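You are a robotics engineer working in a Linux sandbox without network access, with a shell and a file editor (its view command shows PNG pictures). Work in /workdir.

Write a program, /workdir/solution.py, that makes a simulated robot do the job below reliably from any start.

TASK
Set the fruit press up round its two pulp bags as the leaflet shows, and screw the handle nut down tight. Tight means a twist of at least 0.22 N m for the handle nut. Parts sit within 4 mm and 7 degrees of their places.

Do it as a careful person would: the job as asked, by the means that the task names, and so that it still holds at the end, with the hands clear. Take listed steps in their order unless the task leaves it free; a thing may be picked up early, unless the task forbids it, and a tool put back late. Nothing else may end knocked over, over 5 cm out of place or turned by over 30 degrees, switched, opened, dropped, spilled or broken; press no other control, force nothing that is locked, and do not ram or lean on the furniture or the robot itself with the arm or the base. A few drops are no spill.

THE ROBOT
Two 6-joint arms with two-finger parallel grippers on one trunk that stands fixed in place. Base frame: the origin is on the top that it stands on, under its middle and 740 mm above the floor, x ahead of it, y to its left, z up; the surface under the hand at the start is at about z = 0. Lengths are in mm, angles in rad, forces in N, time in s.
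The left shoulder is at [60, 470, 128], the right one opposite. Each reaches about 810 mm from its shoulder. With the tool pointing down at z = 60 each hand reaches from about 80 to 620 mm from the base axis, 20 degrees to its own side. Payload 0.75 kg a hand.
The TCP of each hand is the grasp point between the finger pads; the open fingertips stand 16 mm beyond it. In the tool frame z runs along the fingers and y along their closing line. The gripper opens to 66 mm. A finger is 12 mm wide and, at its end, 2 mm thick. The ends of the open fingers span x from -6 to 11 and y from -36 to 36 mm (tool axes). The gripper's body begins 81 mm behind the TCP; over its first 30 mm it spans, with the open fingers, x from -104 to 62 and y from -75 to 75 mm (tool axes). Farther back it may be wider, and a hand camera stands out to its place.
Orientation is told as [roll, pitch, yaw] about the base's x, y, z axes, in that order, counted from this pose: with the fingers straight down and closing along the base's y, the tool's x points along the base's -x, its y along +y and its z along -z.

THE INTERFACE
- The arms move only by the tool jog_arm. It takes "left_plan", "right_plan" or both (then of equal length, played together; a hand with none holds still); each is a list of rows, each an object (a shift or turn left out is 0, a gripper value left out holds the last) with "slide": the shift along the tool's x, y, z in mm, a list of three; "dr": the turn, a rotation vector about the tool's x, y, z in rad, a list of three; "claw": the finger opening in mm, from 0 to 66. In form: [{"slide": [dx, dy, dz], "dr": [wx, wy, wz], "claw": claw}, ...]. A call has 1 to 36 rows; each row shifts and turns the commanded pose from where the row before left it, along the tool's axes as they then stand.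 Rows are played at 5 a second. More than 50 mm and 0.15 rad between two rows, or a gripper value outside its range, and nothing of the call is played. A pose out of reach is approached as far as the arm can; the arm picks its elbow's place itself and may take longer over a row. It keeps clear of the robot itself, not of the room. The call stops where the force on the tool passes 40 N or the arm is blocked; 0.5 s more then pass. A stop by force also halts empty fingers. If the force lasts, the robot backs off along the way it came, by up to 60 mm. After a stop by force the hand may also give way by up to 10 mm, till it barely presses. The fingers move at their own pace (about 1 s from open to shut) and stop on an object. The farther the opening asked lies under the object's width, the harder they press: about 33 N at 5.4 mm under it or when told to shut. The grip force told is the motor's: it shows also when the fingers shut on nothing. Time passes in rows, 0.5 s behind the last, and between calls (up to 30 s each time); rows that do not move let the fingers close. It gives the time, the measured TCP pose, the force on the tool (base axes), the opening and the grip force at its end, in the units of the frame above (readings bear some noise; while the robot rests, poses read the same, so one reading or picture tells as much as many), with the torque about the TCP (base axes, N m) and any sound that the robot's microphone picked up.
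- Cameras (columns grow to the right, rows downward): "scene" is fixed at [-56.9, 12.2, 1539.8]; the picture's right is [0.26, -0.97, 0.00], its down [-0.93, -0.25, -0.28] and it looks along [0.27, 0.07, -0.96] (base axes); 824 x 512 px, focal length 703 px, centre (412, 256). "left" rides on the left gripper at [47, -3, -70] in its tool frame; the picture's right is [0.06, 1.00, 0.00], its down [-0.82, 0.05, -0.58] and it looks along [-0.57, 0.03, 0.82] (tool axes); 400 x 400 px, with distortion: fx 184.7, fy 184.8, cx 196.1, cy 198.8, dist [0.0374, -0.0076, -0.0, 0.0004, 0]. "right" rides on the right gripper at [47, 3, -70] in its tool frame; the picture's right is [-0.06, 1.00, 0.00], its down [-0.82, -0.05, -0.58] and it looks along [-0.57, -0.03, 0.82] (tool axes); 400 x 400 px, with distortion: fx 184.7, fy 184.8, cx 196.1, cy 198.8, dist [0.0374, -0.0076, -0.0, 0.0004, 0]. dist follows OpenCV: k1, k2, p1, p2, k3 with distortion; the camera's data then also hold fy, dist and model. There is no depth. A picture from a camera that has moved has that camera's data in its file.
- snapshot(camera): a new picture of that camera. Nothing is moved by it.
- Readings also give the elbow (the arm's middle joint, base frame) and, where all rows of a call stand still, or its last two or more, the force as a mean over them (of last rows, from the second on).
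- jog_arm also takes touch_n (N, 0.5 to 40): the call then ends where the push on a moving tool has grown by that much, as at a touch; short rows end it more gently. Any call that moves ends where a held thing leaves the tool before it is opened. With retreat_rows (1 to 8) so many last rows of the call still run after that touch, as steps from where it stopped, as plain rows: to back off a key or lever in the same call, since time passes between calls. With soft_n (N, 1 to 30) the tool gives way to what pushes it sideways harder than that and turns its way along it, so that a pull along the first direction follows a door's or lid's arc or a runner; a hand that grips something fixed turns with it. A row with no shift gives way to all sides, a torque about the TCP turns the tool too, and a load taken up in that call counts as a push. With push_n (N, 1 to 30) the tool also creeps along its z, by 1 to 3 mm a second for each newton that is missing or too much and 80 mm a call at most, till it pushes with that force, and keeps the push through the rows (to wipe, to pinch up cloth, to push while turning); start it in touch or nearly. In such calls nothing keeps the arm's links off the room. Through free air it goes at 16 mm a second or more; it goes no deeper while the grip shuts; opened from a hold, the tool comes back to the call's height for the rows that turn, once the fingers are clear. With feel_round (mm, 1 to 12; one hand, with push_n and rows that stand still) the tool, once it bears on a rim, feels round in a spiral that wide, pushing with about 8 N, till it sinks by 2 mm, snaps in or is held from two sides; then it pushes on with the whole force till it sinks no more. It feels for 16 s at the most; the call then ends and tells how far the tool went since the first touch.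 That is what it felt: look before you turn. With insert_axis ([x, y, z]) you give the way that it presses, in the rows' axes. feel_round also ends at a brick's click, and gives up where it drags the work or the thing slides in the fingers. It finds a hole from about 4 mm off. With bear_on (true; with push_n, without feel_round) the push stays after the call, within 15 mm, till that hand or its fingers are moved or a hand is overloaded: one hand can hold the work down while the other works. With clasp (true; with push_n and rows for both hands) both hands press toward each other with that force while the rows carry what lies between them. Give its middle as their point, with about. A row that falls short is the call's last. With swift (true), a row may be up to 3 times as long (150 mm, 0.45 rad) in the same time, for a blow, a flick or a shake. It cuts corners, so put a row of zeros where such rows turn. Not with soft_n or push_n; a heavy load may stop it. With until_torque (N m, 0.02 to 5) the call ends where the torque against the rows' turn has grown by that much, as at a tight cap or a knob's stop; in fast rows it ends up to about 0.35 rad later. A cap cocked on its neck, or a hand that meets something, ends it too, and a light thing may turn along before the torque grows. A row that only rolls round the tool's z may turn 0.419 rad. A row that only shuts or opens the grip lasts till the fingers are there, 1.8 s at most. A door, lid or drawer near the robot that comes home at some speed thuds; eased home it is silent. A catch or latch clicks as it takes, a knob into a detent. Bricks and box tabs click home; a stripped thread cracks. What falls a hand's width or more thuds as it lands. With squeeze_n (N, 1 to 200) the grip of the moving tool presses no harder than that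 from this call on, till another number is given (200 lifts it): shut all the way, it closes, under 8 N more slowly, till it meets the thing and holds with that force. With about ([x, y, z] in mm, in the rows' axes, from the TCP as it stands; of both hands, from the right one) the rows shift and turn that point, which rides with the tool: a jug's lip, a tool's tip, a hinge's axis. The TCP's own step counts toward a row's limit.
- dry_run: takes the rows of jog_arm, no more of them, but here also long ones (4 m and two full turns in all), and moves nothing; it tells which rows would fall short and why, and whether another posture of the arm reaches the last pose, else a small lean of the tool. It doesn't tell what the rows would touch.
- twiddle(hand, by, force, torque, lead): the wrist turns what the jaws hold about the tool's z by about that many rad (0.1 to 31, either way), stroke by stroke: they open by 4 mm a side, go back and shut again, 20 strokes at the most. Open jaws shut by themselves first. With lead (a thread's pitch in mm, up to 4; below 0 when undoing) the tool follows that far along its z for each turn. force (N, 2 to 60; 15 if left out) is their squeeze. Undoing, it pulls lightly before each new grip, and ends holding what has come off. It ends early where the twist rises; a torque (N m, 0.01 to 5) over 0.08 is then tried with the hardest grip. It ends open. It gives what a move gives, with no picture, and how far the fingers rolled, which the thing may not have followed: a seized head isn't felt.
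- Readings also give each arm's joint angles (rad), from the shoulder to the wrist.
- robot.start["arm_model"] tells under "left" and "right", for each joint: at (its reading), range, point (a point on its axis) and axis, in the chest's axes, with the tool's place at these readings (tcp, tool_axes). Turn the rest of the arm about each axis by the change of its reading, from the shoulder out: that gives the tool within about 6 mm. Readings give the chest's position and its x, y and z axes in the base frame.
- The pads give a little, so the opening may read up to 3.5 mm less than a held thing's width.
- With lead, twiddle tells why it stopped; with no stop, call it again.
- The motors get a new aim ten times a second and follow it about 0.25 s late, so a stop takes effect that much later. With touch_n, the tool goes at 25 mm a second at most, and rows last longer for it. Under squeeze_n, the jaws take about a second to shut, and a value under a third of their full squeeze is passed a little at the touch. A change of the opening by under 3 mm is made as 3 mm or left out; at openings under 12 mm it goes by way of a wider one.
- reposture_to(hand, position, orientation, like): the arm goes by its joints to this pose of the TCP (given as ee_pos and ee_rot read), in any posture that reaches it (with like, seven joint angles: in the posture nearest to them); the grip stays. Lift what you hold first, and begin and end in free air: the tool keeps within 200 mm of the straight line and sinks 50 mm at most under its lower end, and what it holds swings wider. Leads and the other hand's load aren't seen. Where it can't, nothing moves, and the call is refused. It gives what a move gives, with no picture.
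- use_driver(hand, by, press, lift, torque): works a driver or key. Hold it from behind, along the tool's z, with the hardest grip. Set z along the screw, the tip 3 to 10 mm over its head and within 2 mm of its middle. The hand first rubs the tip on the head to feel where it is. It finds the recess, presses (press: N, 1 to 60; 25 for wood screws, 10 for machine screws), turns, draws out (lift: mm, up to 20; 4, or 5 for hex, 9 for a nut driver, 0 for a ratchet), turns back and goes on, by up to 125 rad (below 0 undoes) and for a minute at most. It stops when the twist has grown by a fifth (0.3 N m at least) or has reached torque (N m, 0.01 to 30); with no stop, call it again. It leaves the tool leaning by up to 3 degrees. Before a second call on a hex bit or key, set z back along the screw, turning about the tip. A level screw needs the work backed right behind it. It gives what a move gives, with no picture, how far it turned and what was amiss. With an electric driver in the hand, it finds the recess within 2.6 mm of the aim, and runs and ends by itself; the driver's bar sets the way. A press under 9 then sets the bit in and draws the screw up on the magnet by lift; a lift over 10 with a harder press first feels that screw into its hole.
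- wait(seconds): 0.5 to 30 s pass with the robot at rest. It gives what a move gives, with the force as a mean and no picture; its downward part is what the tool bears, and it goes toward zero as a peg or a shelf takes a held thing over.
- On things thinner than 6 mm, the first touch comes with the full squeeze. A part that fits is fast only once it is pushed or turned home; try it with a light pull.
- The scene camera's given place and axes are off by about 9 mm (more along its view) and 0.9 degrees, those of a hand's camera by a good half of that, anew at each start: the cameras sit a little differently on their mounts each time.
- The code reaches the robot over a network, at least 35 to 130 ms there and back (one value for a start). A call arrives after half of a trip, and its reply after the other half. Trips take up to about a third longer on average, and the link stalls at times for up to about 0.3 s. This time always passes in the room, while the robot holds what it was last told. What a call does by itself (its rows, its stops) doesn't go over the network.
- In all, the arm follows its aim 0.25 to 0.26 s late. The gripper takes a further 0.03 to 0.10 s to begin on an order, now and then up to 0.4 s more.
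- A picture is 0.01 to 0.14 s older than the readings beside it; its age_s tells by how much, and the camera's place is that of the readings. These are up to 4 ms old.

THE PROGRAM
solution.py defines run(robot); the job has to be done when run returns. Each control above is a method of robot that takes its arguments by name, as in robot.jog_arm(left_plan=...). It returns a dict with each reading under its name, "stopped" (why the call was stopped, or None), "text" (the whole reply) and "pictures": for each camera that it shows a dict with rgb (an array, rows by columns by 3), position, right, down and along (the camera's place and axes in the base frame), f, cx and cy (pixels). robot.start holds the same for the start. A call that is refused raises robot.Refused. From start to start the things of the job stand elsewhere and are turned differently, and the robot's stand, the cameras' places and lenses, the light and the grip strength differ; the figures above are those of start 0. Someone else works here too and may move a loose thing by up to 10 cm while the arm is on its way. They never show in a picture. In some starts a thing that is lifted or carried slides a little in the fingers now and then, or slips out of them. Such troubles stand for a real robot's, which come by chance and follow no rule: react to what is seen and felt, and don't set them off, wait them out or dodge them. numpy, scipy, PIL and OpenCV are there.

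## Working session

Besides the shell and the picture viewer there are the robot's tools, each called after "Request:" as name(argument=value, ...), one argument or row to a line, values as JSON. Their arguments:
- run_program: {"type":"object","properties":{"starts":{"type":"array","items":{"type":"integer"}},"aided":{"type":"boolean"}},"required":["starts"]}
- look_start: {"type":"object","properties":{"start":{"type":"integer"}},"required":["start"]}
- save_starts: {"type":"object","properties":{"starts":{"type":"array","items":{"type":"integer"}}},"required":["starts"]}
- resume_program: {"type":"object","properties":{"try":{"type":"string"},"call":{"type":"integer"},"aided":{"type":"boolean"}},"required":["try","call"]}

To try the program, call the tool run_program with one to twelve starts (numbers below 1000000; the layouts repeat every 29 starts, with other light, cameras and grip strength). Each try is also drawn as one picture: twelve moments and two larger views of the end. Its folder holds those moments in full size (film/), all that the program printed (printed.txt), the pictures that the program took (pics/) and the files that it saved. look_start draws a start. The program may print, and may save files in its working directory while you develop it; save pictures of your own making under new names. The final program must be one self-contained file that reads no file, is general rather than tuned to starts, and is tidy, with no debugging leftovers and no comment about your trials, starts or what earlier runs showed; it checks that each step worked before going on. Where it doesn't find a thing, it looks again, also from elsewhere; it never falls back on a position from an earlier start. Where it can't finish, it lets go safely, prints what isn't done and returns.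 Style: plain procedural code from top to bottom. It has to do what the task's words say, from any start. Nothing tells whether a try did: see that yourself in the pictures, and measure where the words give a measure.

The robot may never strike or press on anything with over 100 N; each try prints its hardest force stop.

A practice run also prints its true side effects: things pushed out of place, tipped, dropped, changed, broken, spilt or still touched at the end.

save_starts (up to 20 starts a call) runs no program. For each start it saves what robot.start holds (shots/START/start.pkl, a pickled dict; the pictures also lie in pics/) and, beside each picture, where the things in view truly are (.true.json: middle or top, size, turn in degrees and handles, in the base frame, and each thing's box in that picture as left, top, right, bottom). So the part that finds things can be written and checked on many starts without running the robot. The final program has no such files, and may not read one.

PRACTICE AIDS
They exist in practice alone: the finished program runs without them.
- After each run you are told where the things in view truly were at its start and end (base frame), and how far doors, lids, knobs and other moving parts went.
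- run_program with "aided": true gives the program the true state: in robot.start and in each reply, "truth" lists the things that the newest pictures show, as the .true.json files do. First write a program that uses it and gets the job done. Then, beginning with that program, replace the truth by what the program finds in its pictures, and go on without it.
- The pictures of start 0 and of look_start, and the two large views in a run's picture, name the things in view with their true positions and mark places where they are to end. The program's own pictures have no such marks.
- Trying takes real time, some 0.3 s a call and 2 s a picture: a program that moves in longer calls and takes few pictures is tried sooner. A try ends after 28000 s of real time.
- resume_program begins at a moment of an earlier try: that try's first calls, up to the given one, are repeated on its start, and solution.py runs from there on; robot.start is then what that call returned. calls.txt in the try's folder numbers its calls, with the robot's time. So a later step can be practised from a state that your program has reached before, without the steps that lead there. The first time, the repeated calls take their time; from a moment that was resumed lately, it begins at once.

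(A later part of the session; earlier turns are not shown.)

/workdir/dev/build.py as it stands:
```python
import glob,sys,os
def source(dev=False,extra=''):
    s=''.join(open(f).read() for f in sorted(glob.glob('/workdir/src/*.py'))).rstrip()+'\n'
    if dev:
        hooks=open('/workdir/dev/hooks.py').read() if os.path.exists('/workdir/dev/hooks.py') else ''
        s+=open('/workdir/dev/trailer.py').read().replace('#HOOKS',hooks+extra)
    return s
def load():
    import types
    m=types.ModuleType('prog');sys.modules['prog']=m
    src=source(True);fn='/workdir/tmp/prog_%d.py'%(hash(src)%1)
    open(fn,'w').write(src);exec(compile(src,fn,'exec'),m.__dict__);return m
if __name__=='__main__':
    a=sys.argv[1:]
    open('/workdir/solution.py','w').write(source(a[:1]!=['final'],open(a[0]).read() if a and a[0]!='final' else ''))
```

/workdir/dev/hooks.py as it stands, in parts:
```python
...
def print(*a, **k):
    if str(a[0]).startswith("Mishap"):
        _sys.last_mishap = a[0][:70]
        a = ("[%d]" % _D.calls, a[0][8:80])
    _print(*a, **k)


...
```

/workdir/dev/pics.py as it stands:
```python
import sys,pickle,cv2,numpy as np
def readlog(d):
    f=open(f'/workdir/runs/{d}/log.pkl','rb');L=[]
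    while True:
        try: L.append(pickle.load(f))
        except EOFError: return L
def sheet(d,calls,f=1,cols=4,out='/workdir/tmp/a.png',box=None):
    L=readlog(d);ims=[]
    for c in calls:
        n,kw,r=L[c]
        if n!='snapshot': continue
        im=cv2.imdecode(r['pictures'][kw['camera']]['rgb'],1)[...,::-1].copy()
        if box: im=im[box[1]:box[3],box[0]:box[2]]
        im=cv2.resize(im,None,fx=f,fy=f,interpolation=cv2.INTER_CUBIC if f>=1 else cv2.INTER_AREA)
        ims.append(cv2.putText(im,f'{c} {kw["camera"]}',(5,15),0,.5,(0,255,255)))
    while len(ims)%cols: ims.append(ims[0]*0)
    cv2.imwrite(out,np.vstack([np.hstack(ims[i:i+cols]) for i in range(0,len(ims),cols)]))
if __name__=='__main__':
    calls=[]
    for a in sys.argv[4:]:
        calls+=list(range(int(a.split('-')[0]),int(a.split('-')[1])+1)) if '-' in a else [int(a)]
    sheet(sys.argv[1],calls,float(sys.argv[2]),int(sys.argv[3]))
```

```bash
cd /workdir && head -c 600 runs/022_start70/printed.txt; echo; sed -n 55,64p runs/022_start70/calls.txt | cut -c1-250; ls runs/022_start70/pics | sed -n 28,50p | tr '\n' ' '; python dev/pics.py 022_start70 1.5 3 56 63-66
```

```text
[53 125s] map 22 cpu 63 ba 0.36
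[58] the left arm was stopped in row 6 (left hand): the force on the tool pas
[104] a floor slipped out of the left hand.
[225] a bag slipped out of the left hand.
[467] a stave slipped out of the left hand.
[624] a hoop slipped out of the left hand.
[747] a board does not go down into its place.
[834] a board does not go down into its place.
[941] a board does not go down into its place.
[1035] a board does not go down into its place.
[1145] a board does not go down into its place.
[1282] a board slipped out of the right hand.
[1524] a washer slipped out of the
55 165.6 s jog_arm
56 165.6 s snapshot
57 167.0 s jog_arm
58 169.1 s jog_arm
59 169.8 s jog_arm
60 171.8 s jog_arm
61 175.9 s jog_arm
62 179.5 s jog_arm
63 179.5 s snapshot
64 186.5 s jog_arm
036_left.png 041_right.json 041_right.png 043_right.json 043_right.png 047_right.json 047_right.png 051_right.json 051_right.png 054_right.json 054_right.png 056_right.json 056_right.png 059_right.json 059_right.png 061_right.json 061_right.png 063_right.json 063_right.png 066_right.json 066_right.png 068_right.json 068_right.png 
```

View /workdir/tmp/a.png

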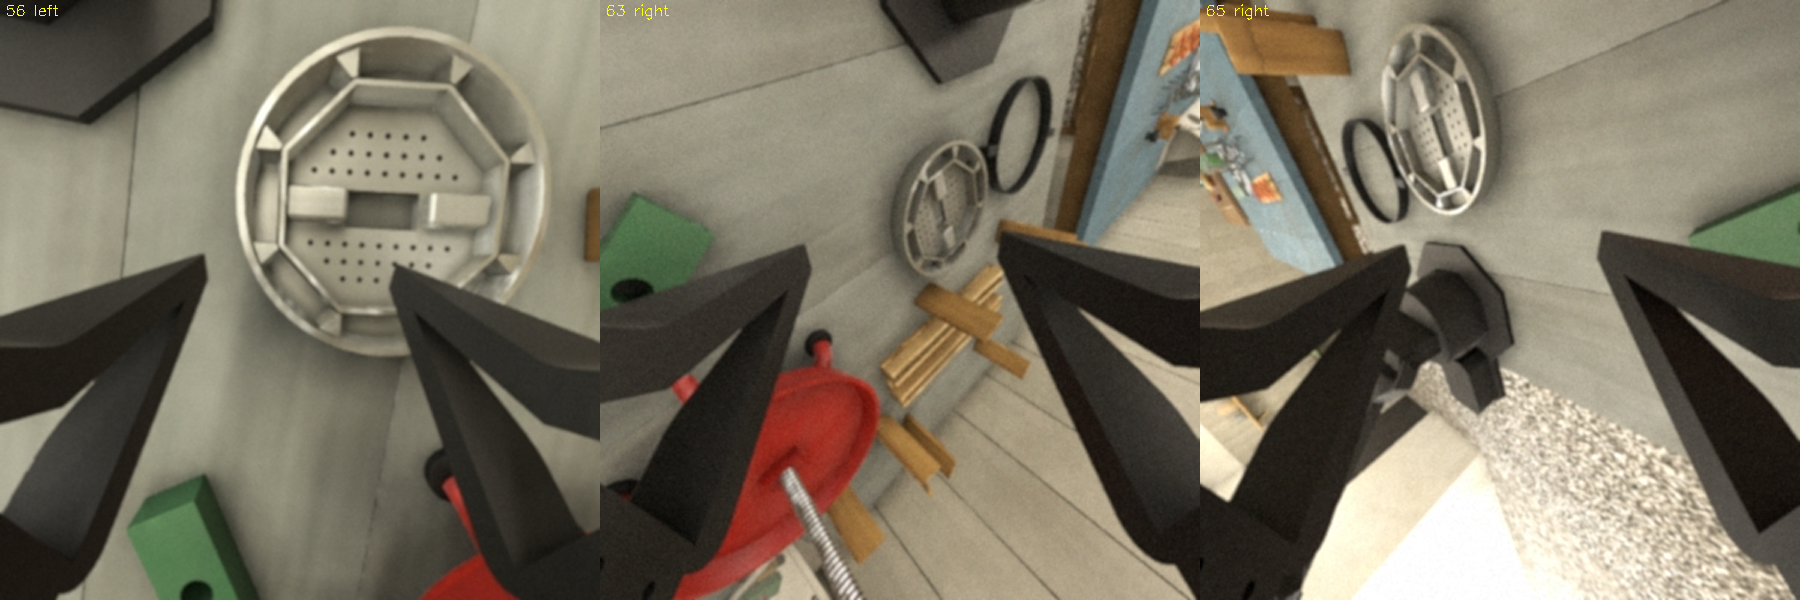

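```bash
cd /workdir && cat dev/pics.py; ls runs/022_start70; grep -n "floor" runs/022_start70/trace.txt | head -20 | cut -c1-250
```

```text
import sys,pickle,cv2,numpy as np
def readlog(d):
    f=open(f'/workdir/runs/{d}/log.pkl','rb');L=[]
    while True:
        try: L.append(pickle.load(f))
        except EOFError: return L
def sheet(d,calls,f=1,cols=4,out='/workdir/tmp/a.png',box=None):
    L=readlog(d);ims=[]
    for c in calls:
        n,kw,r=L[c]
        if n!='snapshot': continue
        im=cv2.imdecode(r['pictures'][kw['camera']]['rgb'],1)[...,::-1].copy()
        if box: im=im[box[1]:box[3],box[0]:box[2]]
        im=cv2.resize(im,None,fx=f,fy=f,interpolation=cv2.INTER_CUBIC if f>=1 else cv2.INTER_AREA)
        ims.append(cv2.putText(im,f'{c} {kw["camera"]}',(5,15),0,.5,(0,255,255)))
    while len(ims)%cols: ims.append(ims[0]*0)
    cv2.imwrite(out,np.vstack([np.hstack(ims[i:i+cols]) for i in range(0,len(ims),cols)]))
if __name__=='__main__':
    calls=[]
    for a in sys.argv[4:]:
        calls+=list(range(int(a.split('-')[0]),int(a.split('-')[1])+1)) if '-' in a else [int(a)]
    sheet(sys.argv[1],calls,float(sys.argv[2]),int(sys.argv[3]))
calls.txt
film
film.png
log.pkl
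pics
printed.txt
solution.py
state_01_floor_c53.pkl
state_02_floor_c94.pkl
state_03_floor_c137.pkl
state_04_bag_c166.pkl
state_05_bag_c190.pkl
state_06_bag_c216.pkl
state_07_bag_c258.pkl
state_08_stave_c284.pkl
state_09_stave_c308.pkl
state_10_stave_c333.pkl
state_11_stave_c358.pkl
state_12_stave_c380.pkl
state_13_stave_c402.pkl
state_14_stave_c428.pkl
state_15_stave_c450.pkl
state_16_stave_c501.pkl
state_17_stave_c509.pkl
state_18_stave_c528.pkl
state_19_stave_c561.pkl
state_20_stave_c587.pkl
state_21_hoop_c610.pkl
state_22_hoop_c657.pkl
state_23_hoop_c664.pkl
state_24_board_c681.pkl
state_25_board_c782.pkl
state_26_board_c870.pkl
state_27_board_c981.pkl
state_28_board_c1069.pkl
state_29_board_c1191.pkl
state_30_board_c1314.pkl
state_31_board_c1321.pkl
state_32_board_c1333.pkl
state_33_board_c1363.pkl
state_34_block_c1390.pkl
state_35_block_c1412.pkl
state_36_block_c1440.pkl
state_37_block_c1463.pkl
state_38_plate_c1490.pkl
state_39_washer_c1515.pkl
state_40_washer_c1557.pkl
state_41_nut_c1585.pkl
state_close_c121.pkl
state_close_c1298.pkl
state_close_c1541.pkl
state_close_c241.pkl
state_close_c484.pkl
state_close_c641.pkl
state_close_c76.pkl
state_rec_c1035.pkl
state_rec_c104.pkl
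state_rec_c1145.pkl
state_rec_c1282.pkl
state_rec_c1524.pkl
state_rec_c225.pkl
state_rec_c467.pkl
state_rec_c53.pkl
state_rec_c58.pkl
state_rec_c624.pkl
state_rec_c747.pkl
state_rec_c834.pkl
state_rec_c941.pkl
state_screw_c1612.pkl
trace.txt
3:[3 8] SURVEY missing ['base', 'rack', 'leaflet', 'floor', 'bag', 'hoop', 'plate', 'washer', 'nut', 'stave', 'board', 'block']
5:[53 125] ==== MOVE 1 floor left press usual tilt 30/30 w 56 from [266. 354.  12.] to [399. 104.  50.] lift [ 0.  0. 38.] cpu 64
38:[76 217] RECHECK floor 0.72 at [266. 354.  14.] up [0. 0. 1.] gone
39:[76 217] SEEK floor 7 views 1 spots: floor 0.49 at [285. 413.  12.] up [-0.  0.  1.] cpu 75
63:[94 281] SEEK floor 7 views 1 spots: floor 0.42 at [285. 413.  12.] up [-0.  0.  1.] cpu 79
65:[94 281] ==== MOVE 2 floor left press usual tilt 30/30 w 56 from [285. 413.  12.] to [399. 104.  50.] lift [ 0.  0. 38.] cpu 79
80:[104 306] RECOVER [291.24 308.88 126.68] Mishap: a floor slipped out of the left hand.
104:[121 357] SEEK floor 7 views 1 spots: floor 0.45 at [246. 338.  12.] up [0. 0. 1.] cpu 89
128:[137 406] SEEK floor 7 views 1 spots: floor 0.44 at [247. 338.  12.] up [-0.  0.  1.] cpu 96
130:[137 406] ==== MOVE 3 floor left press usual tilt 30/30 w 56 from [247. 338.  12.] to [399. 104.  50.] lift [ 0.  0. 38.] cpu 96
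```

```bash
cd /workdir && python - <<'E'
import sys; sys.path.insert(0,'dev')
from pics import readlog
L=readlog('022_start70')
for c in (57,58,59):
    n,kw,r=L[c]
    print(c,n,len(kw.get('left_plan',[])), r['left_ee_pos'], r['left_ee_rot'], r['left_ft_force'], r['stopped'], r.get('sound'))
print(L[58][2]['text'][:900])
E
ls runs/022_start70/film; grep -n "FINGER\|def floor_grips\|floor" src/30_parts.py src/80_plan.py | head -20
```

```text
57 jog_arm 4 [213.0, 313.5, 47.4] [-0.014, 0.477, -1.43] [0.2, -0.7, 0.6] None None
58 jog_arm 6 [212.3, 319.3, 31.0] [0.031, 0.468, -1.389] [-1.4, -0.6, 4.6] stopped in row 6 (left hand): the force on the tool passed its limit at 53 N (the readings are from after the stop); the commanded pose is now the measured one None
59 jog_arm 1 [211.5, 319.9, 31.4] [0.024, 0.473, -1.396] [-0.9, 1.0, -1.1] None None
time: 169.1
left_ee_pos: [212.3, 319.3, 31.0]
left_ee_rot: [0.031, 0.468, -1.389]
left_ft_force: [-1.4, -0.6, 4.6]
left_ft_torque: [0.0, -0.24, -0.11]
left_grip_width: 66.0
left_gripper_force: 0.0
left_joint angles: [0.977, 0.068, 0.0, 2.297, -0.227, 1.208, -0.291]
left_elbow: [105.0, 404.1, 422.9]
right_ee_pos: [261.4, -22.5, 216.5]
right_ee_rot: [-0.112, -1.0, 0.808]
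right_ft_force: [-0.8, -1.1, -0.1]
right_ft_torque: [-0.02, -0.02, 0.0]
right_grip_width: 66.0
right_gripper_force: 0.0
right_joint angles: [1.37, 0.026, 0.0, 1.894, -1.087, 0.656, 1.333]
right_elbow: [73.0, -403.9, 426.0]
left joints allow a turn about the tool's z of: [2.618, -3.316]
chest position: [-0.1, -0.0, 128.0]
chest axes: [[1.0, 0.0, 0.0001], [0.0, 1.0, 0.0001], [-0.0001, -0.0001, 1.0]]
stops so far: 1, the hardest at 53 N
stopped in row 6 (left hand): the force on the tool passed its limit at 53 N (the readings
00_0s.png
01_64s.png
02_179s.png
03_306s.png
04_492s.png
05_769s.png
06_1184s.png
07_1462s.png
08_1810s.png
09_2233s.png
10_2899s.png
11_3481s.png
src/30_parts.py:111:def floor_shape():
src/30_parts.py:185:    ("floor", floor_shape, 1, 180), ("bag", bag_shape, 2, 360), ("hoop", hoop_shape, 1, 180),
src/30_parts.py:190:MASSES = {"floor": 0.47, "bag": 0.32, "hoop": 0.2, "nut": 0.2}
src/80_plan.py:12:    "floor": [(x, y, 7.5, [azimuth], 56.5, 0) for x, azimuth in ((-5, 0), (5, 180)) for y in (-51.75, 51.75)]
src/80_plan.py:29:    "floor": [([0], [34], [13], X, (0, 180), 17, 5), ([77.5], [0], [18], X, range(0, 360, 45), 5, 7),
src/80_plan.py:158:    ("floor", (0, 0, 1.2), [0], [(0, 216, 0), (0, 11, 0), (0, 0, 0)]),
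```

```bash
cd /workdir && python dev/build.py && tail -c 300 solution.py; (SEED=1 timeout 550 python tmp/v8.py 4 23 2>&1 | tail -12 | cut -c1-200)
```

```text
(robot, record=True):
    _D.log = open("log.pkl", "wb") if record else None
    try:
        _run(_Proxy(robot))
    except Exception:
        say("CRASH", _tb.format_exc()[-600:])
    say("END cpu %.0f" % (_tm.process_time() - _D.cpu0), "MB", __import__("resource").getrusage(0).ru_maxrss // 1024)
4 True cpu 27 sim 1314 calls 515 pics 170 noroute 0 travels 125 [10, 12, 12, 14, 14, 14, 14, 15, 15, 15] strokes 19
23 True cpu 27 sim 1241 calls 491 pics 166 noroute 0 travels 118 [6, 10, 11, 12, 12, 13, 14, 14, 15, 15] strokes 15
```

Request:
run_program(
  starts=[87,88,90,91,94,98,101,102,103,105,106,107],
)

```text
start 87: the program ran to its end; ended at 1630 s after 853 calls; force stops 0; side effects: none; picture: runs/025_start87/film.png
truly, at the start (base frame, mm): press base middle [388.0, 102.0, 124.0], turned -90.0 degrees; cage floor middle [309.0, 337.0, 12.0], turned -83.0 degrees; oak stave middle [707.0, 420.0, 60.0], turned 126.0 degrees; oak stave middle [607.0, 203.0, 60.0], turned -4.0 degrees; oak stave middle [707.0, 320.0, 60.0], turned -151.0 degrees; oak stave middle [434.0, 397.0, 60.0], turned -124.0 degrees; oak stave middle [394.0, 621.0, 60.0], turned -55.0 degrees; oak stave middle [518.0, 596.0, 60.0], turned 67.0 degrees; oak stave middle [598.0, 381.0, 60.0], turned 113.0 degrees; cage hoop middle [242.0, 559.0, 9.0], turned -65.0 degrees; pulp bag middle [295.0, -265.0, 46.0], turned -106.0 degrees; half-moon board middle [431.0, -104.0, 20.0], turned -115.0 degrees; press block middle [553.0, -347.0, 17.0], turned 144.0 degrees; pulp bag middle [561.0, -164.0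, 46.0], turned -69.0 degrees; half-moon board middle [451.0, -254.0, 20.0], turned -89.0 degrees; press block middle [323.0, -397.0, 17.0], turned -87.0 degrees
truly, at the end (base frame, mm): press base middle [388.0, 102.0, 124.0], turned -90.0 degrees; cage floor middle [393.0, 102.0, 62.0], turned -90.0 degrees; oak stave middle [441.0, 55.0, 116.0], turned -135.0 degrees; oak stave middle [393.0, 168.0, 116.0], turned 0.0 degrees; oak stave middle [460.0, 102.0, 116.0], turned -89.0 degrees; oak stave middle [394.0, 35.0, 116.0], turned 180.0 degrees; oak stave middle [326.0, 102.0, 116.0], turned 90.0 degrees; oak stave middle [347.0, 55.0, 116.0], turned 135.0 degrees; oak stave middle [346.0, 148.0, 116.0], turned 45.0 degrees; cage hoop middle [393.0, 101.0, 159.0], turned -90.0 degrees; pulp bag middle [362.0, 103.0, 102.0], turned 92.0 degrees; half-moon board middle [422.0, 102.0, 168.0], turned -89.0 degrees; press block middle [394.0, 75.0, 181.0], turned 91.0 degrees; half-moon board middle [364.0, 101.0, 168.0], turned 91.0 degrees; press block middle [392.0, 127.0, 181.0], turned -90.0 degrees; bridge piece middle [394.0, 103.0, 209.0], turned 90.0 degrees
[53 126s] map 22 cpu 51 
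[331] a stave is no longer as it was.
[426] a hoop slipped out of the left hand.
[850 1624s] tighten 0.48
The press is set up and its nut is tight.
[853 1630s] END cpu 120 MB 261

start 88: the program ran to its end; ended at 1787 s after 910 calls; force stops 0; side effects: none; picture: runs/025_start88/film.png
truly, at the start (base frame, mm): press base middle [418.0, 58.0, 124.0], turned -89.0 degrees; cage floor middle [321.0, 285.0, 12.0], turned -91.0 degrees; oak stave middle [638.0, 476.0, 60.0], turned -79.0 degrees; oak stave middle [667.0, 120.0, 60.0], turned -79.0 degrees; oak stave middle [439.0, 537.0, 60.0], turned 77.0 degrees; oak stave middle [698.0, 358.0, 60.0], turned -89.0 degrees; oak stave middle [557.0, 564.0, 60.0], turned 6.0 degrees; oak stave middle [434.0, 271.0, 60.0], turned -62.0 degrees; oak stave middle [615.0, 183.0, 60.0], turned 153.0 degrees; oak stave middle [688.0, 187.0, 60.0], turned 114.0 degrees; cage hoop middle [293.0, 521.0, 9.0], turned -178.0 degrees; pulp bag middle [384.0, -337.0, 46.0], turned -72.0 degrees; half-moon board middle [394.0, -184.0, 20.0], turned -106.0 degrees; press block middle [632.0, 36.0, 17.0], turned -97.0 degrees; pulp bag middle [531.0, -130.0, 46.0], turned 42.0 degrees; half-moon board middle [239.0, -364.0, 20.0], turned -66.0 degrees
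truly, at the end (base frame, mm): press base middle [419.0, 57.0, 124.0], turned -89.0 degrees; cage floor middle [425.0, 57.0, 62.0], turned 91.0 degrees; oak stave middle [473.0, 11.0, 116.0], turned -134.0 degrees; oak stave middle [491.0, 58.0, 116.0], turned -88.0 degrees; oak stave middle [424.0, 123.0, 116.0], turned 0.0 degrees; oak stave middle [378.0, 9.0, 116.0], turned 134.0 degrees; oak stave middle [359.0, 55.0, 116.0], turned 91.0 degrees; oak stave middle [377.0, 103.0, 116.0], turned 45.0 degrees; oak stave middle [426.0, -9.0, 116.0], turned -179.0 degrees; cage hoop middle [424.0, 56.0, 159.0], turned -90.0 degrees; pulp bag middle [457.0, 58.0, 102.0], turned -88.0 degrees; half-moon board middle [454.0, 58.0, 168.0], turned -90.0 degrees; press block middle [424.0, 30.0, 181.0], turned -89.0 degrees; pulp bag middle [393.0, 58.0, 102.0], turned 91.0 degrees; half-moon board middle [395.0, 56.0, 168.0], turned 90.0 degrees; press block middle [424.0, 83.0, 181.0], turned 92.0 degrees
[53 127s] map 22 cpu 51 ra 0.38
[57] a floor is no longer as it was.
[907 1780s] tighten 0.47
The press is set up and its nut is tight.
[910 1787s] END cpu 132 MB 267

start 90: the program ran to its end; ended at 1613 s after 863 calls; force stops 0; side effects: none; picture: runs/025_start90/film.png
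truly, at the start (base frame, mm): press base middle [360.0, 97.0, 124.0], turned -90.0 degrees; cage floor middle [256.0, 313.0, 12.0], turned -86.0 degrees; oak stave middle [452.0, 463.0, 68.0], turned 73.0 degrees; oak stave middle [667.0, 385.0, 60.0], turned 152.0 degrees; oak stave middle [562.0, 241.0, 60.0], turned -124.0 degrees; oak stave middle [541.0, 69.0, 60.0], turned 53.0 degrees; oak stave middle [571.0, 547.0, 60.0], turned 32.0 degrees; oak stave middle [442.0, 240.0, 60.0], turned 167.0 degrees; oak stave middle [465.0, 611.0, 60.0], turned -62.0 degrees; oak stave middle [602.0, 122.0, 60.0], turned 171.0 degrees; cage hoop middle [254.0, 546.0, 9.0], turned 35.0 degrees; pulp bag middle [494.0, -165.0, 46.0], turned 108.0 degrees; half-moon board middle [130.0, -133.0, 20.0], turned 158.0 degrees; press block middle [126.0, 139.0, 17.0], turned 84.0 degrees; pulp bag middle [493.0, -340.0, 46.0], turned 132.0 degrees; half-moon board middle [359.0, -320.0, 20.0], turned 142.0 degrees
truly, at the end (base frame, mm): press base middle [360.0, 97.0, 124.0], turned -90.0 degrees; cage floor middle [366.0, 98.0, 62.0], turned 88.0 degrees; oak stave middle [368.0, 164.0, 116.0], turned -2.0 degrees; oak stave middle [320.0, 146.0, 116.0], turned 43.0 degrees; oak stave middle [300.0, 99.0, 116.0], turned 89.0 degrees; oak stave middle [432.0, 96.0, 116.0], turned -91.0 degrees; oak stave middle [317.0, 52.0, 116.0], turned 134.0 degrees; oak stave middle [364.0, 31.0, 116.0], turned 177.0 degrees; cage hoop middle [365.0, 98.0, 159.0], turned 89.0 degrees; half-moon board middle [337.0, 99.0, 168.0], turned 88.0 degrees; press block middle [366.0, 73.0, 181.0], turned 88.0 degrees; half-moon board middle [396.0, 98.0, 168.0], turned -91.0 degrees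; press block middle [368.0, 124.0, 181.0], turned 89.0 degrees; bridge piece middle [367.0, 98.0, 209.0], turned -91.0 degrees; thrust collar middle [365.0, 98.0, 226.0], turned 78.0 degrees; handle nut middle [366.0, 97.0, 249.0], turned -2.0 degrees
[53 130s] map 22 cpu 52 
[57] a floor is no longer as it was.
[728 1380s] tighten 0.10
[764 1439s] tighten 0.09
[813 1533s] tighten 0.09
[844 1578s] tighten 0.10
[860 1606s] tighten 0.49
The press is set up and its nut is tight.
[863 1612s] END cpu 109 MB 261

start 91: the program ran to its end; ended at 1454 s after 780 calls; force stops 0; side effects: none; picture: runs/025_start91/film.png
truly, at the start (base frame, mm): press base middle [393.0, -15.0, 124.0], turned -89.0 degrees; cage floor middle [172.0, 200.0, 12.0], turned 1.0 degrees; oak stave middle [410.0, 317.0, 60.0], turned 164.0 degrees; oak stave middle [525.0, 533.0, 60.0], turned -87.0 degrees; oak stave middle [626.0, 203.0, 60.0], turned -99.0 degrees; oak stave middle [658.0, 264.0, 60.0], turned -53.0 degrees; oak stave middle [710.0, 292.0, 60.0], turned -50.0 degrees; oak stave middle [587.0, 145.0, 60.0], turned 99.0 degrees; oak stave middle [622.0, 76.0, 60.0], turned 6.0 degrees; cage hoop middle [259.0, 453.0, 9.0], turned 124.0 degrees; pulp bag middle [552.0, -216.0, 46.0], turned -102.0 degrees; half-moon board middle [433.0, -215.0, 20.0], turned -143.0 degrees; press block middle [137.0, -36.0, 17.0], turned -125.0 degrees; pulp bag middle [541.0, -401.0, 46.0], turned 47.0 degrees; half-moon board middle [445.0, -360.0, 20.0], turned -90.0 degrees; press block middle [151.0, -329.0, 17.0], turned -105.0 degrees
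truly, at the end (base frame, mm): press base middle [393.0, -15.0, 124.0], turned -89.0 degrees; cage floor middle [398.0, -15.0, 62.0], turned -89.0 degrees; oak stave middle [351.0, 31.0, 116.0], turned 45.0 degrees; oak stave middle [446.0, -61.0, 116.0], turned -134.0 degrees; oak stave middle [351.0, -63.0, 116.0], turned 136.0 degrees; oak stave middle [399.0, -82.0, 116.0], turned -177.0 degrees; oak stave middle [398.0, 51.0, 116.0], turned 1.0 degrees; oak stave middle [444.0, 33.0, 116.0], turned -44.0 degrees; oak stave middle [333.0, -16.0, 116.0], turned 91.0 degrees; oak stave middle [464.0, -15.0, 116.0], turned -90.0 degrees; cage hoop middle [397.0, -14.0, 159.0], turned -89.0 degrees; pulp bag middle [430.0, -14.0, 102.0], turned -89.0 degrees; half-moon board middle [369.0, -16.0, 168.0], turned 91.0 degrees; press block middle [399.0, 11.0, 181.0], turned 91.0 degrees; pulp bag middle [369.0, -15.0, 102.0], turned 91.0 degrees; half-moon board middle [429.0, -14.0, 168.0], turned -89.0 degrees
[53 130s] map 22 cpu 52 
[421 769s] PUSH stave 135
[777 1446s] tighten 0.50
The press is set up and its nut is tight.
[780 1454s] END cpu 103 MB 269

start 94: the program ran to its end; ended at 1885 s after 1002 calls; force stops 0; side effects: none; picture: runs/025_start94/film.png
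truly, at the start (base frame, mm): press base middle [410.0, 93.0, 124.0], turned -84.0 degrees; cage floor middle [250.0, 333.0, 12.0], turned 174.0 degrees; oak stave middle [658.0, 442.0, 60.0], turned -64.0 degrees; oak stave middle [395.0, 495.0, 60.0], turned -14.0 degrees; oak stave middle [210.0, 197.0, 60.0], turned 146.0 degrees; oak stave middle [624.0, 278.0, 60.0], turned 130.0 degrees; oak stave middle [610.0, 446.0, 60.0], turned -119.0 degrees; oak stave middle [385.0, 355.0, 60.0], turned -74.0 degrees; oak stave middle [625.0, 506.0, 60.0], turned 134.0 degrees; oak stave middle [586.0, 130.0, 60.0], turned -119.0 degrees; cage hoop middle [233.0, 588.0, 9.0], turned -10.0 degrees; pulp bag middle [533.0, -104.0, 46.0], turned -97.0 degrees; half-moon board middle [440.0, -117.0, 20.0], turned -99.0 degrees; press block middle [233.0, -133.0, 17.0], turned 112.0 degrees; pulp bag middle [500.0, -258.0, 46.0], turned 155.0 degrees; half-moon board middle [463.0, -381.0, 20.0], turned 174.0 degrees
truly, at the end (base frame, mm): press base middle [410.0, 92.0, 124.0], turned -84.0 degrees; cage floor middle [416.0, 94.0, 62.0], turned -84.0 degrees; oak stave middle [408.0, 159.0, 116.0], turned 6.0 degrees; oak stave middle [364.0, 135.0, 116.0], turned 51.0 degrees; oak stave middle [457.0, 145.0, 116.0], turned -39.0 degrees; oak stave middle [423.0, 27.0, 116.0], turned -174.0 degrees; oak stave middle [374.0, 42.0, 116.0], turned 142.0 degrees; oak stave middle [481.0, 101.0, 116.0], turned -84.0 degrees; oak stave middle [350.0, 87.0, 116.0], turned 97.0 degrees; oak stave middle [467.0, 52.0, 116.0], turned -129.0 degrees; cage hoop middle [415.0, 94.0, 159.0], turned 95.0 degrees; pulp bag middle [447.0, 97.0, 102.0], turned -84.0 degrees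; half-moon board middle [445.0, 98.0, 168.0], turned -82.0 degrees; press block middle [418.0, 69.0, 181.0], turned 97.0 degrees; half-moon board middle [385.0, 91.0, 168.0], turned 96.0 degrees; press block middle [413.0, 119.0, 181.0], turned 96.0 degrees
[53 126s] map 22 cpu 52 
[460] a hoop is no longer as it was.
[551] a hoop slipped out of the left hand.
[983 1858s] tighten 0.11
[999 1879s] tighten 0.52
The press is set up and its nut is tight.
[1002 1885s] END cpu 142 MB 265

start 98: the program ran to its end; ended at 1341 s after 718 calls; force stops 0; side effects: none; picture: runs/025_start98/film.png
truly, at the start (base frame, mm): press base middle [337.0, 37.0, 124.0], turned -89.0 degrees; cage floor middle [304.0, 263.0, 12.0], turned -86.0 degrees; oak stave middle [138.0, 250.0, 60.0], turned -54.0 degrees; oak stave middle [568.0, 164.0, 60.0], turned -16.0 degrees; oak stave middle [171.0, 308.0, 60.0], turned 28.0 degrees; oak stave middle [633.0, 316.0, 60.0], turned 66.0 degrees; oak stave middle [576.0, 444.0, 60.0], turned 135.0 degrees; oak stave middle [447.0, 592.0, 60.0], turned -36.0 degrees; oak stave middle [602.0, 526.0, 60.0], turned -96.0 degrees; oak stave middle [474.0, 181.0, 60.0], turned 174.0 degrees; cage hoop middle [252.0, 486.0, 9.0], turned -131.0 degrees; pulp bag middle [492.0, -145.0, 46.0], turned -141.0 degrees; half-moon board middle [349.0, -158.0, 20.0], turned -78.0 degrees; press block middle [135.0, -51.0, 17.0], turned -174.0 degrees; pulp bag middle [71.0, -187.0, 46.0], turned 81.0 degrees; press block middle [100.0, -308.0, 17.0], turned 86.0 degrees
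truly, at the end (base frame, mm): press base middle [337.0, 37.0, 124.0], turned -89.0 degrees; cage floor middle [343.0, 37.0, 62.0], turned 90.0 degrees; oak stave middle [390.0, -10.0, 116.0], turned -135.0 degrees; oak stave middle [409.0, 36.0, 116.0], turned -90.0 degrees; oak stave middle [343.0, 103.0, 116.0], turned 0.0 degrees; oak stave middle [390.0, 83.0, 116.0], turned -45.0 degrees; oak stave middle [342.0, -29.0, 116.0], turned 180.0 degrees; oak stave middle [276.0, 37.0, 116.0], turned 90.0 degrees; oak stave middle [296.0, 84.0, 116.0], turned 46.0 degrees; oak stave middle [296.0, -11.0, 116.0], turned 135.0 degrees; cage hoop middle [343.0, 37.0, 159.0], turned -90.0 degrees; half-moon board middle [373.0, 38.0, 168.0], turned -89.0 degrees; press block middle [343.0, 63.0, 181.0], turned -90.0 degrees; pulp bag middle [312.0, 37.0, 102.0], turned 91.0 degrees; half-moon board middle [314.0, 37.0, 168.0], turned 91.0 degrees; press block middle [344.0, 12.0, 181.0], turned -89.0 degrees
[53 130s] map 22 cpu 52 
[690 1294s] tighten 0.13
[715 1334s] tighten 0.44
The press is set up and its nut is tight.
[718 1341s] END cpu 98 MB 256

start 101: the program ran to its end; ended at 1525 s after 801 calls; force stops 0; side effects: none; picture: runs/025_start101/film.png
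truly, at the start (base frame, mm): press base middle [395.0, 100.0, 124.0], turned -90.0 degrees; cage floor middle [345.0, 313.0, 12.0], turned -180.0 degrees; oak stave middle [94.0, 237.0, 60.0], turned -138.0 degrees; oak stave middle [537.0, 449.0, 68.0], turned 91.0 degrees; oak stave middle [628.0, 198.0, 60.0], turned 45.0 degrees; oak stave middle [553.0, 37.0, 60.0], turned 95.0 degrees; oak stave middle [742.0, 476.0, 60.0], turned -132.0 degrees; oak stave middle [334.0, 432.0, 60.0], turned -164.0 degrees; oak stave middle [593.0, 142.0, 60.0], turned -167.0 degrees; oak stave middle [649.0, 71.0, 60.0], turned 143.0 degrees; cage hoop middle [279.0, 560.0, 9.0], turned -163.0 degrees; pulp bag middle [547.0, -211.0, 46.0], turned 88.0 degrees; half-moon board middle [448.0, -95.0, 20.0], turned -84.0 degrees; press block middle [552.0, -81.0, 17.0], turned 2.0 degrees; pulp bag middle [563.0, -359.0, 46.0], turned -83.0 degrees; half-moon board middle [276.0, -164.0, 20.0], turned 83.0 degrees
truly, at the end (base frame, mm): press base middle [395.0, 100.0, 124.0], turned -90.0 degrees; cage floor middle [400.0, 101.0, 62.0], turned 90.0 degrees; oak stave middle [467.0, 100.0, 116.0], turned -90.0 degrees; oak stave middle [401.0, 167.0, 116.0], turned -1.0 degrees; oak stave middle [354.0, 148.0, 116.0], turned 44.0 degrees; oak stave middle [447.0, 54.0, 116.0], turned -135.0 degrees; oak stave middle [333.0, 101.0, 116.0], turned 90.0 degrees; oak stave middle [447.0, 148.0, 116.0], turned -45.0 degrees; oak stave middle [353.0, 53.0, 116.0], turned 135.0 degrees; oak stave middle [400.0, 34.0, 116.0], turned -179.0 degrees; cage hoop middle [400.0, 100.0, 159.0], turned 89.0 degrees; half-moon board middle [429.0, 100.0, 168.0], turned -91.0 degrees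; press block middle [400.0, 75.0, 181.0], turned -90.0 degrees; half-moon board middle [370.0, 100.0, 168.0], turned 89.0 degrees; press block middle [399.0, 126.0, 181.0], turned -90.0 degrees; bridge piece middle [401.0, 100.0, 209.0], turned -89.0 degrees
[53 131s] map 22 cpu 52 
[798 1518s] tighten 0.46
The press is set up and its nut is tight.
[801 1525s] END cpu 104 MB 282

start 102: the program ran to its end; ended at 1553 s after 779 calls; force stops 0; side effects: none; picture: runs/025_start102/film.png
truly, at the start (base frame, mm): press base middle [346.0, 62.0, 124.0], turned -89.0 degrees; cage floor middle [291.0, 326.0, 12.0], turned -87.0 degrees; oak stave middle [580.0, 298.0, 60.0], turned -40.0 degrees; oak stave middle [171.0, 213.0, 60.0], turned -65.0 degrees; oak stave middle [638.0, 154.0, 60.0], turned 176.0 degrees; oak stave middle [551.0, 86.0, 60.0], turned -163.0 degrees; oak stave middle [666.0, 284.0, 60.0], turned -54.0 degrees; oak stave middle [545.0, 423.0, 60.0], turned 62.0 degrees; oak stave middle [518.0, 4.0, 60.0], turned 180.0 degrees; oak stave middle [159.0, 161.0, 60.0], turned 154.0 degrees; cage hoop middle [307.0, 544.0, 9.0], turned 83.0 degrees; pulp bag middle [496.0, -165.0, 46.0], turned 106.0 degrees; half-moon board middle [397.0, -160.0, 20.0], turned -103.0 degrees; press block middle [309.0, -190.0, 17.0], turned 29.0 degrees; pulp bag middle [516.0, -305.0, 46.0], turned -92.0 degrees; half-moon board middle [343.0, -326.0, 20.0], turned -87.0 degrees
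truly, at the end (base frame, mm): press base middle [347.0, 61.0, 124.0], turned -89.0 degrees; cage floor middle [353.0, 61.0, 62.0], turned 90.0 degrees; oak stave middle [306.0, 108.0, 116.0], turned 45.0 degrees; oak stave middle [419.0, 62.0, 116.0], turned -89.0 degrees; oak stave middle [306.0, 14.0, 116.0], turned 136.0 degrees; oak stave middle [400.0, 15.0, 116.0], turned -135.0 degrees; oak stave middle [353.0, 128.0, 116.0], turned 0.0 degrees; oak stave middle [353.0, -5.0, 116.0], turned -180.0 degrees; oak stave middle [286.0, 61.0, 116.0], turned 91.0 degrees; cage hoop middle [352.0, 62.0, 159.0], turned 90.0 degrees; pulp bag middle [321.0, 62.0, 102.0], turned 90.0 degrees; half-moon board middle [324.0, 61.0, 168.0], turned 88.0 degrees; press block middle [352.0, 36.0, 181.0], turned -89.0 degrees; half-moon board middle [383.0, 61.0, 168.0], turned -92.0 degrees; press block middle [354.0, 86.0, 181.0], turned 91.0 degrees; bridge piece middle [353.0, 61.0, 209.0], turned -89.0 degrees
[53 126s] map 22 cpu 51 
[369] a hoop is no longer as it was.
[625] a nut slipped out of the right hand.
[776 1547s] tighten 0.49
The press is set up and its nut is tight.
[779 1553s] END cpu 112 MB 266

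start 103: the program ran to its end; ended at 1776 s after 955 calls; force stops 0; side effects: none; picture: runs/025_start103/film.png
truly, at the start (base frame, mm): press base middle [395.0, 100.0, 124.0], turned -90.0 degrees; cage floor middle [249.0, 327.0, 12.0], turned -100.0 degrees; oak stave middle [511.0, 299.0, 68.0], turned 81.0 degrees; oak stave middle [639.0, 620.0, 60.0], turned 143.0 degrees; oak stave middle [437.0, 293.0, 60.0], turned -134.0 degrees; oak stave middle [572.0, 621.0, 60.0], turned -45.0 degrees; oak stave middle [630.0, 279.0, 60.0], turned -80.0 degrees; oak stave middle [611.0, 372.0, 60.0], turned -164.0 degrees; oak stave middle [631.0, 472.0, 60.0], turned -63.0 degrees; oak stave middle [575.0, 37.0, 60.0], turned 103.0 degrees; cage hoop middle [332.0, 561.0, 9.0], turned 111.0 degrees; pulp bag middle [568.0, -124.0, 46.0], turned -104.0 degrees; half-moon board middle [450.0, -141.0, 20.0], turned -176.0 degrees; press block middle [353.0, -112.0, 17.0], turned 173.0 degrees; pulp bag middle [561.0, -277.0, 46.0], turned 78.0 degrees; half-moon board middle [463.0, -338.0, 20.0], turned -105.0 degrees
truly, at the end (base frame, mm): press base middle [395.0, 100.0, 124.0], turned -90.0 degrees; cage floor middle [400.0, 99.0, 62.0], turned -91.0 degrees; oak stave middle [354.0, 148.0, 116.0], turned 43.0 degrees; oak stave middle [334.0, 100.0, 116.0], turned 89.0 degrees; oak stave middle [401.0, 166.0, 116.0], turned -2.0 degrees; oak stave middle [446.0, 51.0, 116.0], turned -136.0 degrees; oak stave middle [399.0, 33.0, 116.0], turned 179.0 degrees; oak stave middle [466.0, 99.0, 116.0], turned -91.0 degrees; oak stave middle [353.0, 54.0, 116.0], turned 134.0 degrees; cage hoop middle [399.0, 99.0, 159.0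], turned -90.0 degrees; half-moon board middle [371.0, 100.0, 168.0], turned 90.0 degrees; press block middle [400.0, 74.0, 181.0], turned -91.0 degrees; pulp bag middle [368.0, 103.0, 102.0], turned 89.0 degrees; half-moon board middle [430.0, 99.0, 168.0], turned -90.0 degrees; press block middle [401.0, 125.0, 181.0], turned 90.0 degrees; bridge piece middle [402.0, 99.0, 209.0], turned -90.0 degrees
[53 128s] map 22 cpu 52 
[264] a stave does not go down into its place.
[517 915s] PUSH stave 225
[637] the grip on a block missed.
[952 1769s] tighten 0.47
The press is set up and its nut is tight.
[955 1776s] END cpu 120 MB 261

start 105: the program ran to its end; ended at 1455 s after 765 calls; force stops 0; side effects: none; picture: runs/025_start105/film.png
truly, at the start (base frame, mm): press base middle [395.0, 100.0, 124.0], turned -90.0 degrees; cage floor middle [254.0, 330.0, 12.0], turned 0.0 degrees; oak stave middle [718.0, 525.0, 60.0], turned 113.0 degrees; oak stave middle [747.0, 317.0, 60.0], turned -48.0 degrees; oak stave middle [638.0, 390.0, 60.0], turned -90.0 degrees; oak stave middle [402.0, 369.0, 60.0], turned -146.0 degrees; oak stave middle [425.0, 474.0, 60.0], turned -50.0 degrees; oak stave middle [423.0, 264.0, 60.0], turned -129.0 degrees; oak stave middle [615.0, 170.0, 60.0], turned -50.0 degrees; oak stave middle [515.0, 502.0, 68.0], turned -91.0 degrees; cage hoop middle [267.0, 539.0, 9.0], turned 157.0 degrees; pulp bag middle [575.0, -63.0, 46.0], turned -90.0 degrees; half-moon board middle [469.0, -102.0, 20.0], turned -121.0 degrees; press block middle [309.0, -239.0, 17.0], turned 33.0 degrees; pulp bag middle [508.0, -244.0, 46.0], turned 87.0 degrees; half-moon board middle [381.0, -387.0, 20.0], turned 68.0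 degrees
truly, at the end (base frame, mm): press base middle [395.0, 100.0, 124.0], turned -90.0 degrees; cage floor middle [400.0, 100.0, 62.0], turned -91.0 degrees; oak stave middle [447.0, 147.0, 116.0], turned -45.0 degrees; oak stave middle [447.0, 53.0, 116.0], turned -135.0 degrees; oak stave middle [333.0, 101.0, 116.0], turned 90.0 degrees; oak stave middle [353.0, 148.0, 116.0], turned 46.0 degrees; oak stave middle [399.0, 34.0, 116.0], turned 179.0 degrees; oak stave middle [467.0, 100.0, 116.0], turned -90.0 degrees; oak stave middle [401.0, 166.0, 116.0], turned 0.0 degrees; oak stave middle [352.0, 54.0, 116.0], turned 135.0 degrees; cage hoop middle [400.0, 101.0, 159.0], turned -90.0 degrees; half-moon board middle [429.0, 100.0, 168.0], turned -90.0 degrees; press block middle [399.0, 73.0, 181.0], turned 90.0 degrees; half-moon board middle [370.0, 101.0, 168.0], turned 90.0 degrees; press block middle [400.0, 127.0, 181.0], turned -90.0 degrees; bridge piece middle [399.0, 101.0, 209.0], turned 90.0 degrees
[53 130s] map 22 cpu 52 
[762 1448s] tighten 0.55
The press is set up and its nut is tight.
[765 1455s] END cpu 100 MB 259

start 106: the program ran to its end; ended at 1739 s after 907 calls; force stops 0; side effects: none; picture: runs/025_start106/film.png
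truly, at the start (base frame, mm): press base middle [421.0, 104.0, 124.0], turned -89.0 degrees; cage floor middle [329.0, 320.0, 12.0], turned -177.0 degrees; oak stave middle [640.0, 366.0, 60.0], turned 35.0 degrees; oak stave middle [703.0, 212.0, 60.0], turned -133.0 degrees; oak stave middle [628.0, 130.0, 60.0], turned 56.0 degrees; oak stave middle [185.0, 201.0, 60.0], turned -77.0 degrees; oak stave middle [618.0, 537.0, 60.0], turned -108.0 degrees; oak stave middle [635.0, 204.0, 60.0], turned 103.0 degrees; oak stave middle [402.0, 508.0, 60.0], turned 137.0 degrees; oak stave middle [203.0, 321.0, 60.0], turned 71.0 degrees; cage hoop middle [256.0, 565.0, 9.0], turned 60.0 degrees; pulp bag middle [551.0, -133.0, 46.0], turned -76.0 degrees; half-moon board middle [432.0, -108.0, 20.0], turned -86.0 degrees; press block middle [274.0, -252.0, 17.0], turned -95.0 degrees; pulp bag middle [571.0, -285.0, 46.0], turned 82.0 degrees; half-moon board middle [405.0, -309.0, 20.0], turned -81.0 degrees
truly, at the end (base frame, mm): press base middle [421.0, 104.0, 124.0], turned -89.0 degrees; cage floor middle [426.0, 104.0, 62.0], turned 91.0 degrees; oak stave middle [472.0, 151.0, 116.0], turned -44.0 degrees; oak stave middle [474.0, 57.0, 116.0], turned -136.0 degrees; oak stave middle [380.0, 57.0, 116.0], turned 136.0 degrees; oak stave middle [425.0, 170.0, 116.0], turned 1.0 degrees; oak stave middle [360.0, 102.0, 116.0], turned 91.0 degrees; oak stave middle [379.0, 150.0, 116.0], turned 46.0 degrees; oak stave middle [427.0, 37.0, 116.0], turned 180.0 degrees; oak stave middle [492.0, 105.0, 116.0], turned -89.0 degrees; cage hoop middle [427.0, 104.0, 159.0], turned 92.0 degrees; pulp bag middle [458.0, 103.0, 102.0], turned -89.0 degrees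; half-moon board middle [456.0, 104.0, 168.0], turned -89.0 degrees; press block middle [425.0, 130.0, 181.0], turned 90.0 degrees; half-moon board middle [396.0, 104.0, 168.0], turned 91.0 degrees; press block middle [427.0, 78.0, 181.0], turned 91.0 degrees
[53 128s] map 22 cpu 50 
[556] a block slipped out of the left hand.
[628] the grip on a block missed.
[904 1733s] tighten 0.50
The press is set up and its nut is tight.
[907 1739s] END cpu 114 MB 273

start 107: the program ran to its end; ended at 1609 s after 834 calls; force stops 0; side effects: none; picture: runs/025_start107/film.png
truly, at the start (base frame, mm): press base middle [347.0, 51.0, 124.0], turned -93.0 degrees; cage floor middle [242.0, 315.0, 12.0], turned -110.0 degrees; oak stave middle [636.0, 246.0, 60.0], turned -169.0 degrees; oak stave middle [559.0, 494.0, 60.0], turned -91.0 degrees; oak stave middle [518.0, 59.0, 60.0], turned 81.0 degrees; oak stave middle [569.0, 81.0, 60.0], turned -76.0 degrees; oak stave middle [456.0, 388.0, 68.0], turned 88.0 degrees; oak stave middle [395.0, 583.0, 60.0], turned -39.0 degrees; oak stave middle [599.0, 132.0, 60.0], turned 14.0 degrees; oak stave middle [536.0, 182.0, 60.0], turned 103.0 degrees; cage hoop middle [250.0, 562.0, 9.0], turned -4.0 degrees; pulp bag middle [486.0, -142.0, 46.0], turned -98.0 degrees; half-moon board middle [373.0, -168.0, 20.0], turned -89.0 degrees; press block middle [116.0, -31.0, 17.0], turned 27.0 degrees; pulp bag middle [493.0, -331.0, 46.0], turned -88.0 degrees; half-moon board middle [392.0, -308.0, 20.0], turned -85.0 degrees
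truly, at the end (base frame, mm): press base middle [347.0, 51.0, 124.0], turned -93.0 degrees; cage floor middle [352.0, 52.0, 62.0], turned 87.0 degrees; oak stave middle [348.0, -15.0, 116.0], turned 176.0 degrees; oak stave middle [308.0, 101.0, 116.0], turned 42.0 degrees; oak stave middle [355.0, 117.0, 116.0], turned -3.0 degrees; oak stave middle [419.0, 47.0, 116.0], turned -92.0 degrees; oak stave middle [286.0, 55.0, 116.0], turned 87.0 degrees; oak stave middle [396.0, 2.0, 116.0], turned -138.0 degrees; oak stave middle [303.0, 7.0, 116.0], turned 132.0 degrees; cage hoop middle [352.0, 52.0, 159.0], turned 87.0 degrees; pulp bag middle [384.0, 51.0, 102.0], turned -93.0 degrees; half-moon board middle [381.0, 49.0, 168.0], turned -94.0 degrees; press block middle [354.0, 78.0, 181.0], turned -93.0 degrees; pulp bag middle [321.0, 52.0, 102.0], turned 85.0 degrees; half-moon board middle [322.0, 53.0, 168.0], turned 86.0 degrees; press block middle [351.0, 25.0, 181.0], turned 86.0 degrees
[53 129s] map 22 cpu 52 
[377] a hoop slipped out of the left hand.
[411] a hoop is no longer as it was.
[811 1568s] tighten 0.11
[831 1602s] tighten 0.55
The press is set up and its nut is tight.
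[834 1608s] END cpu 119 MB 278
```

```bash
cd /workdir
cp -r src tmp/src_bak9; python - <<'E'
from PIL import Image
im=Image.open('/workdir/runs/025_start103/film.png'); print(im.size)
E
```

```text
(1280, 1000)
```

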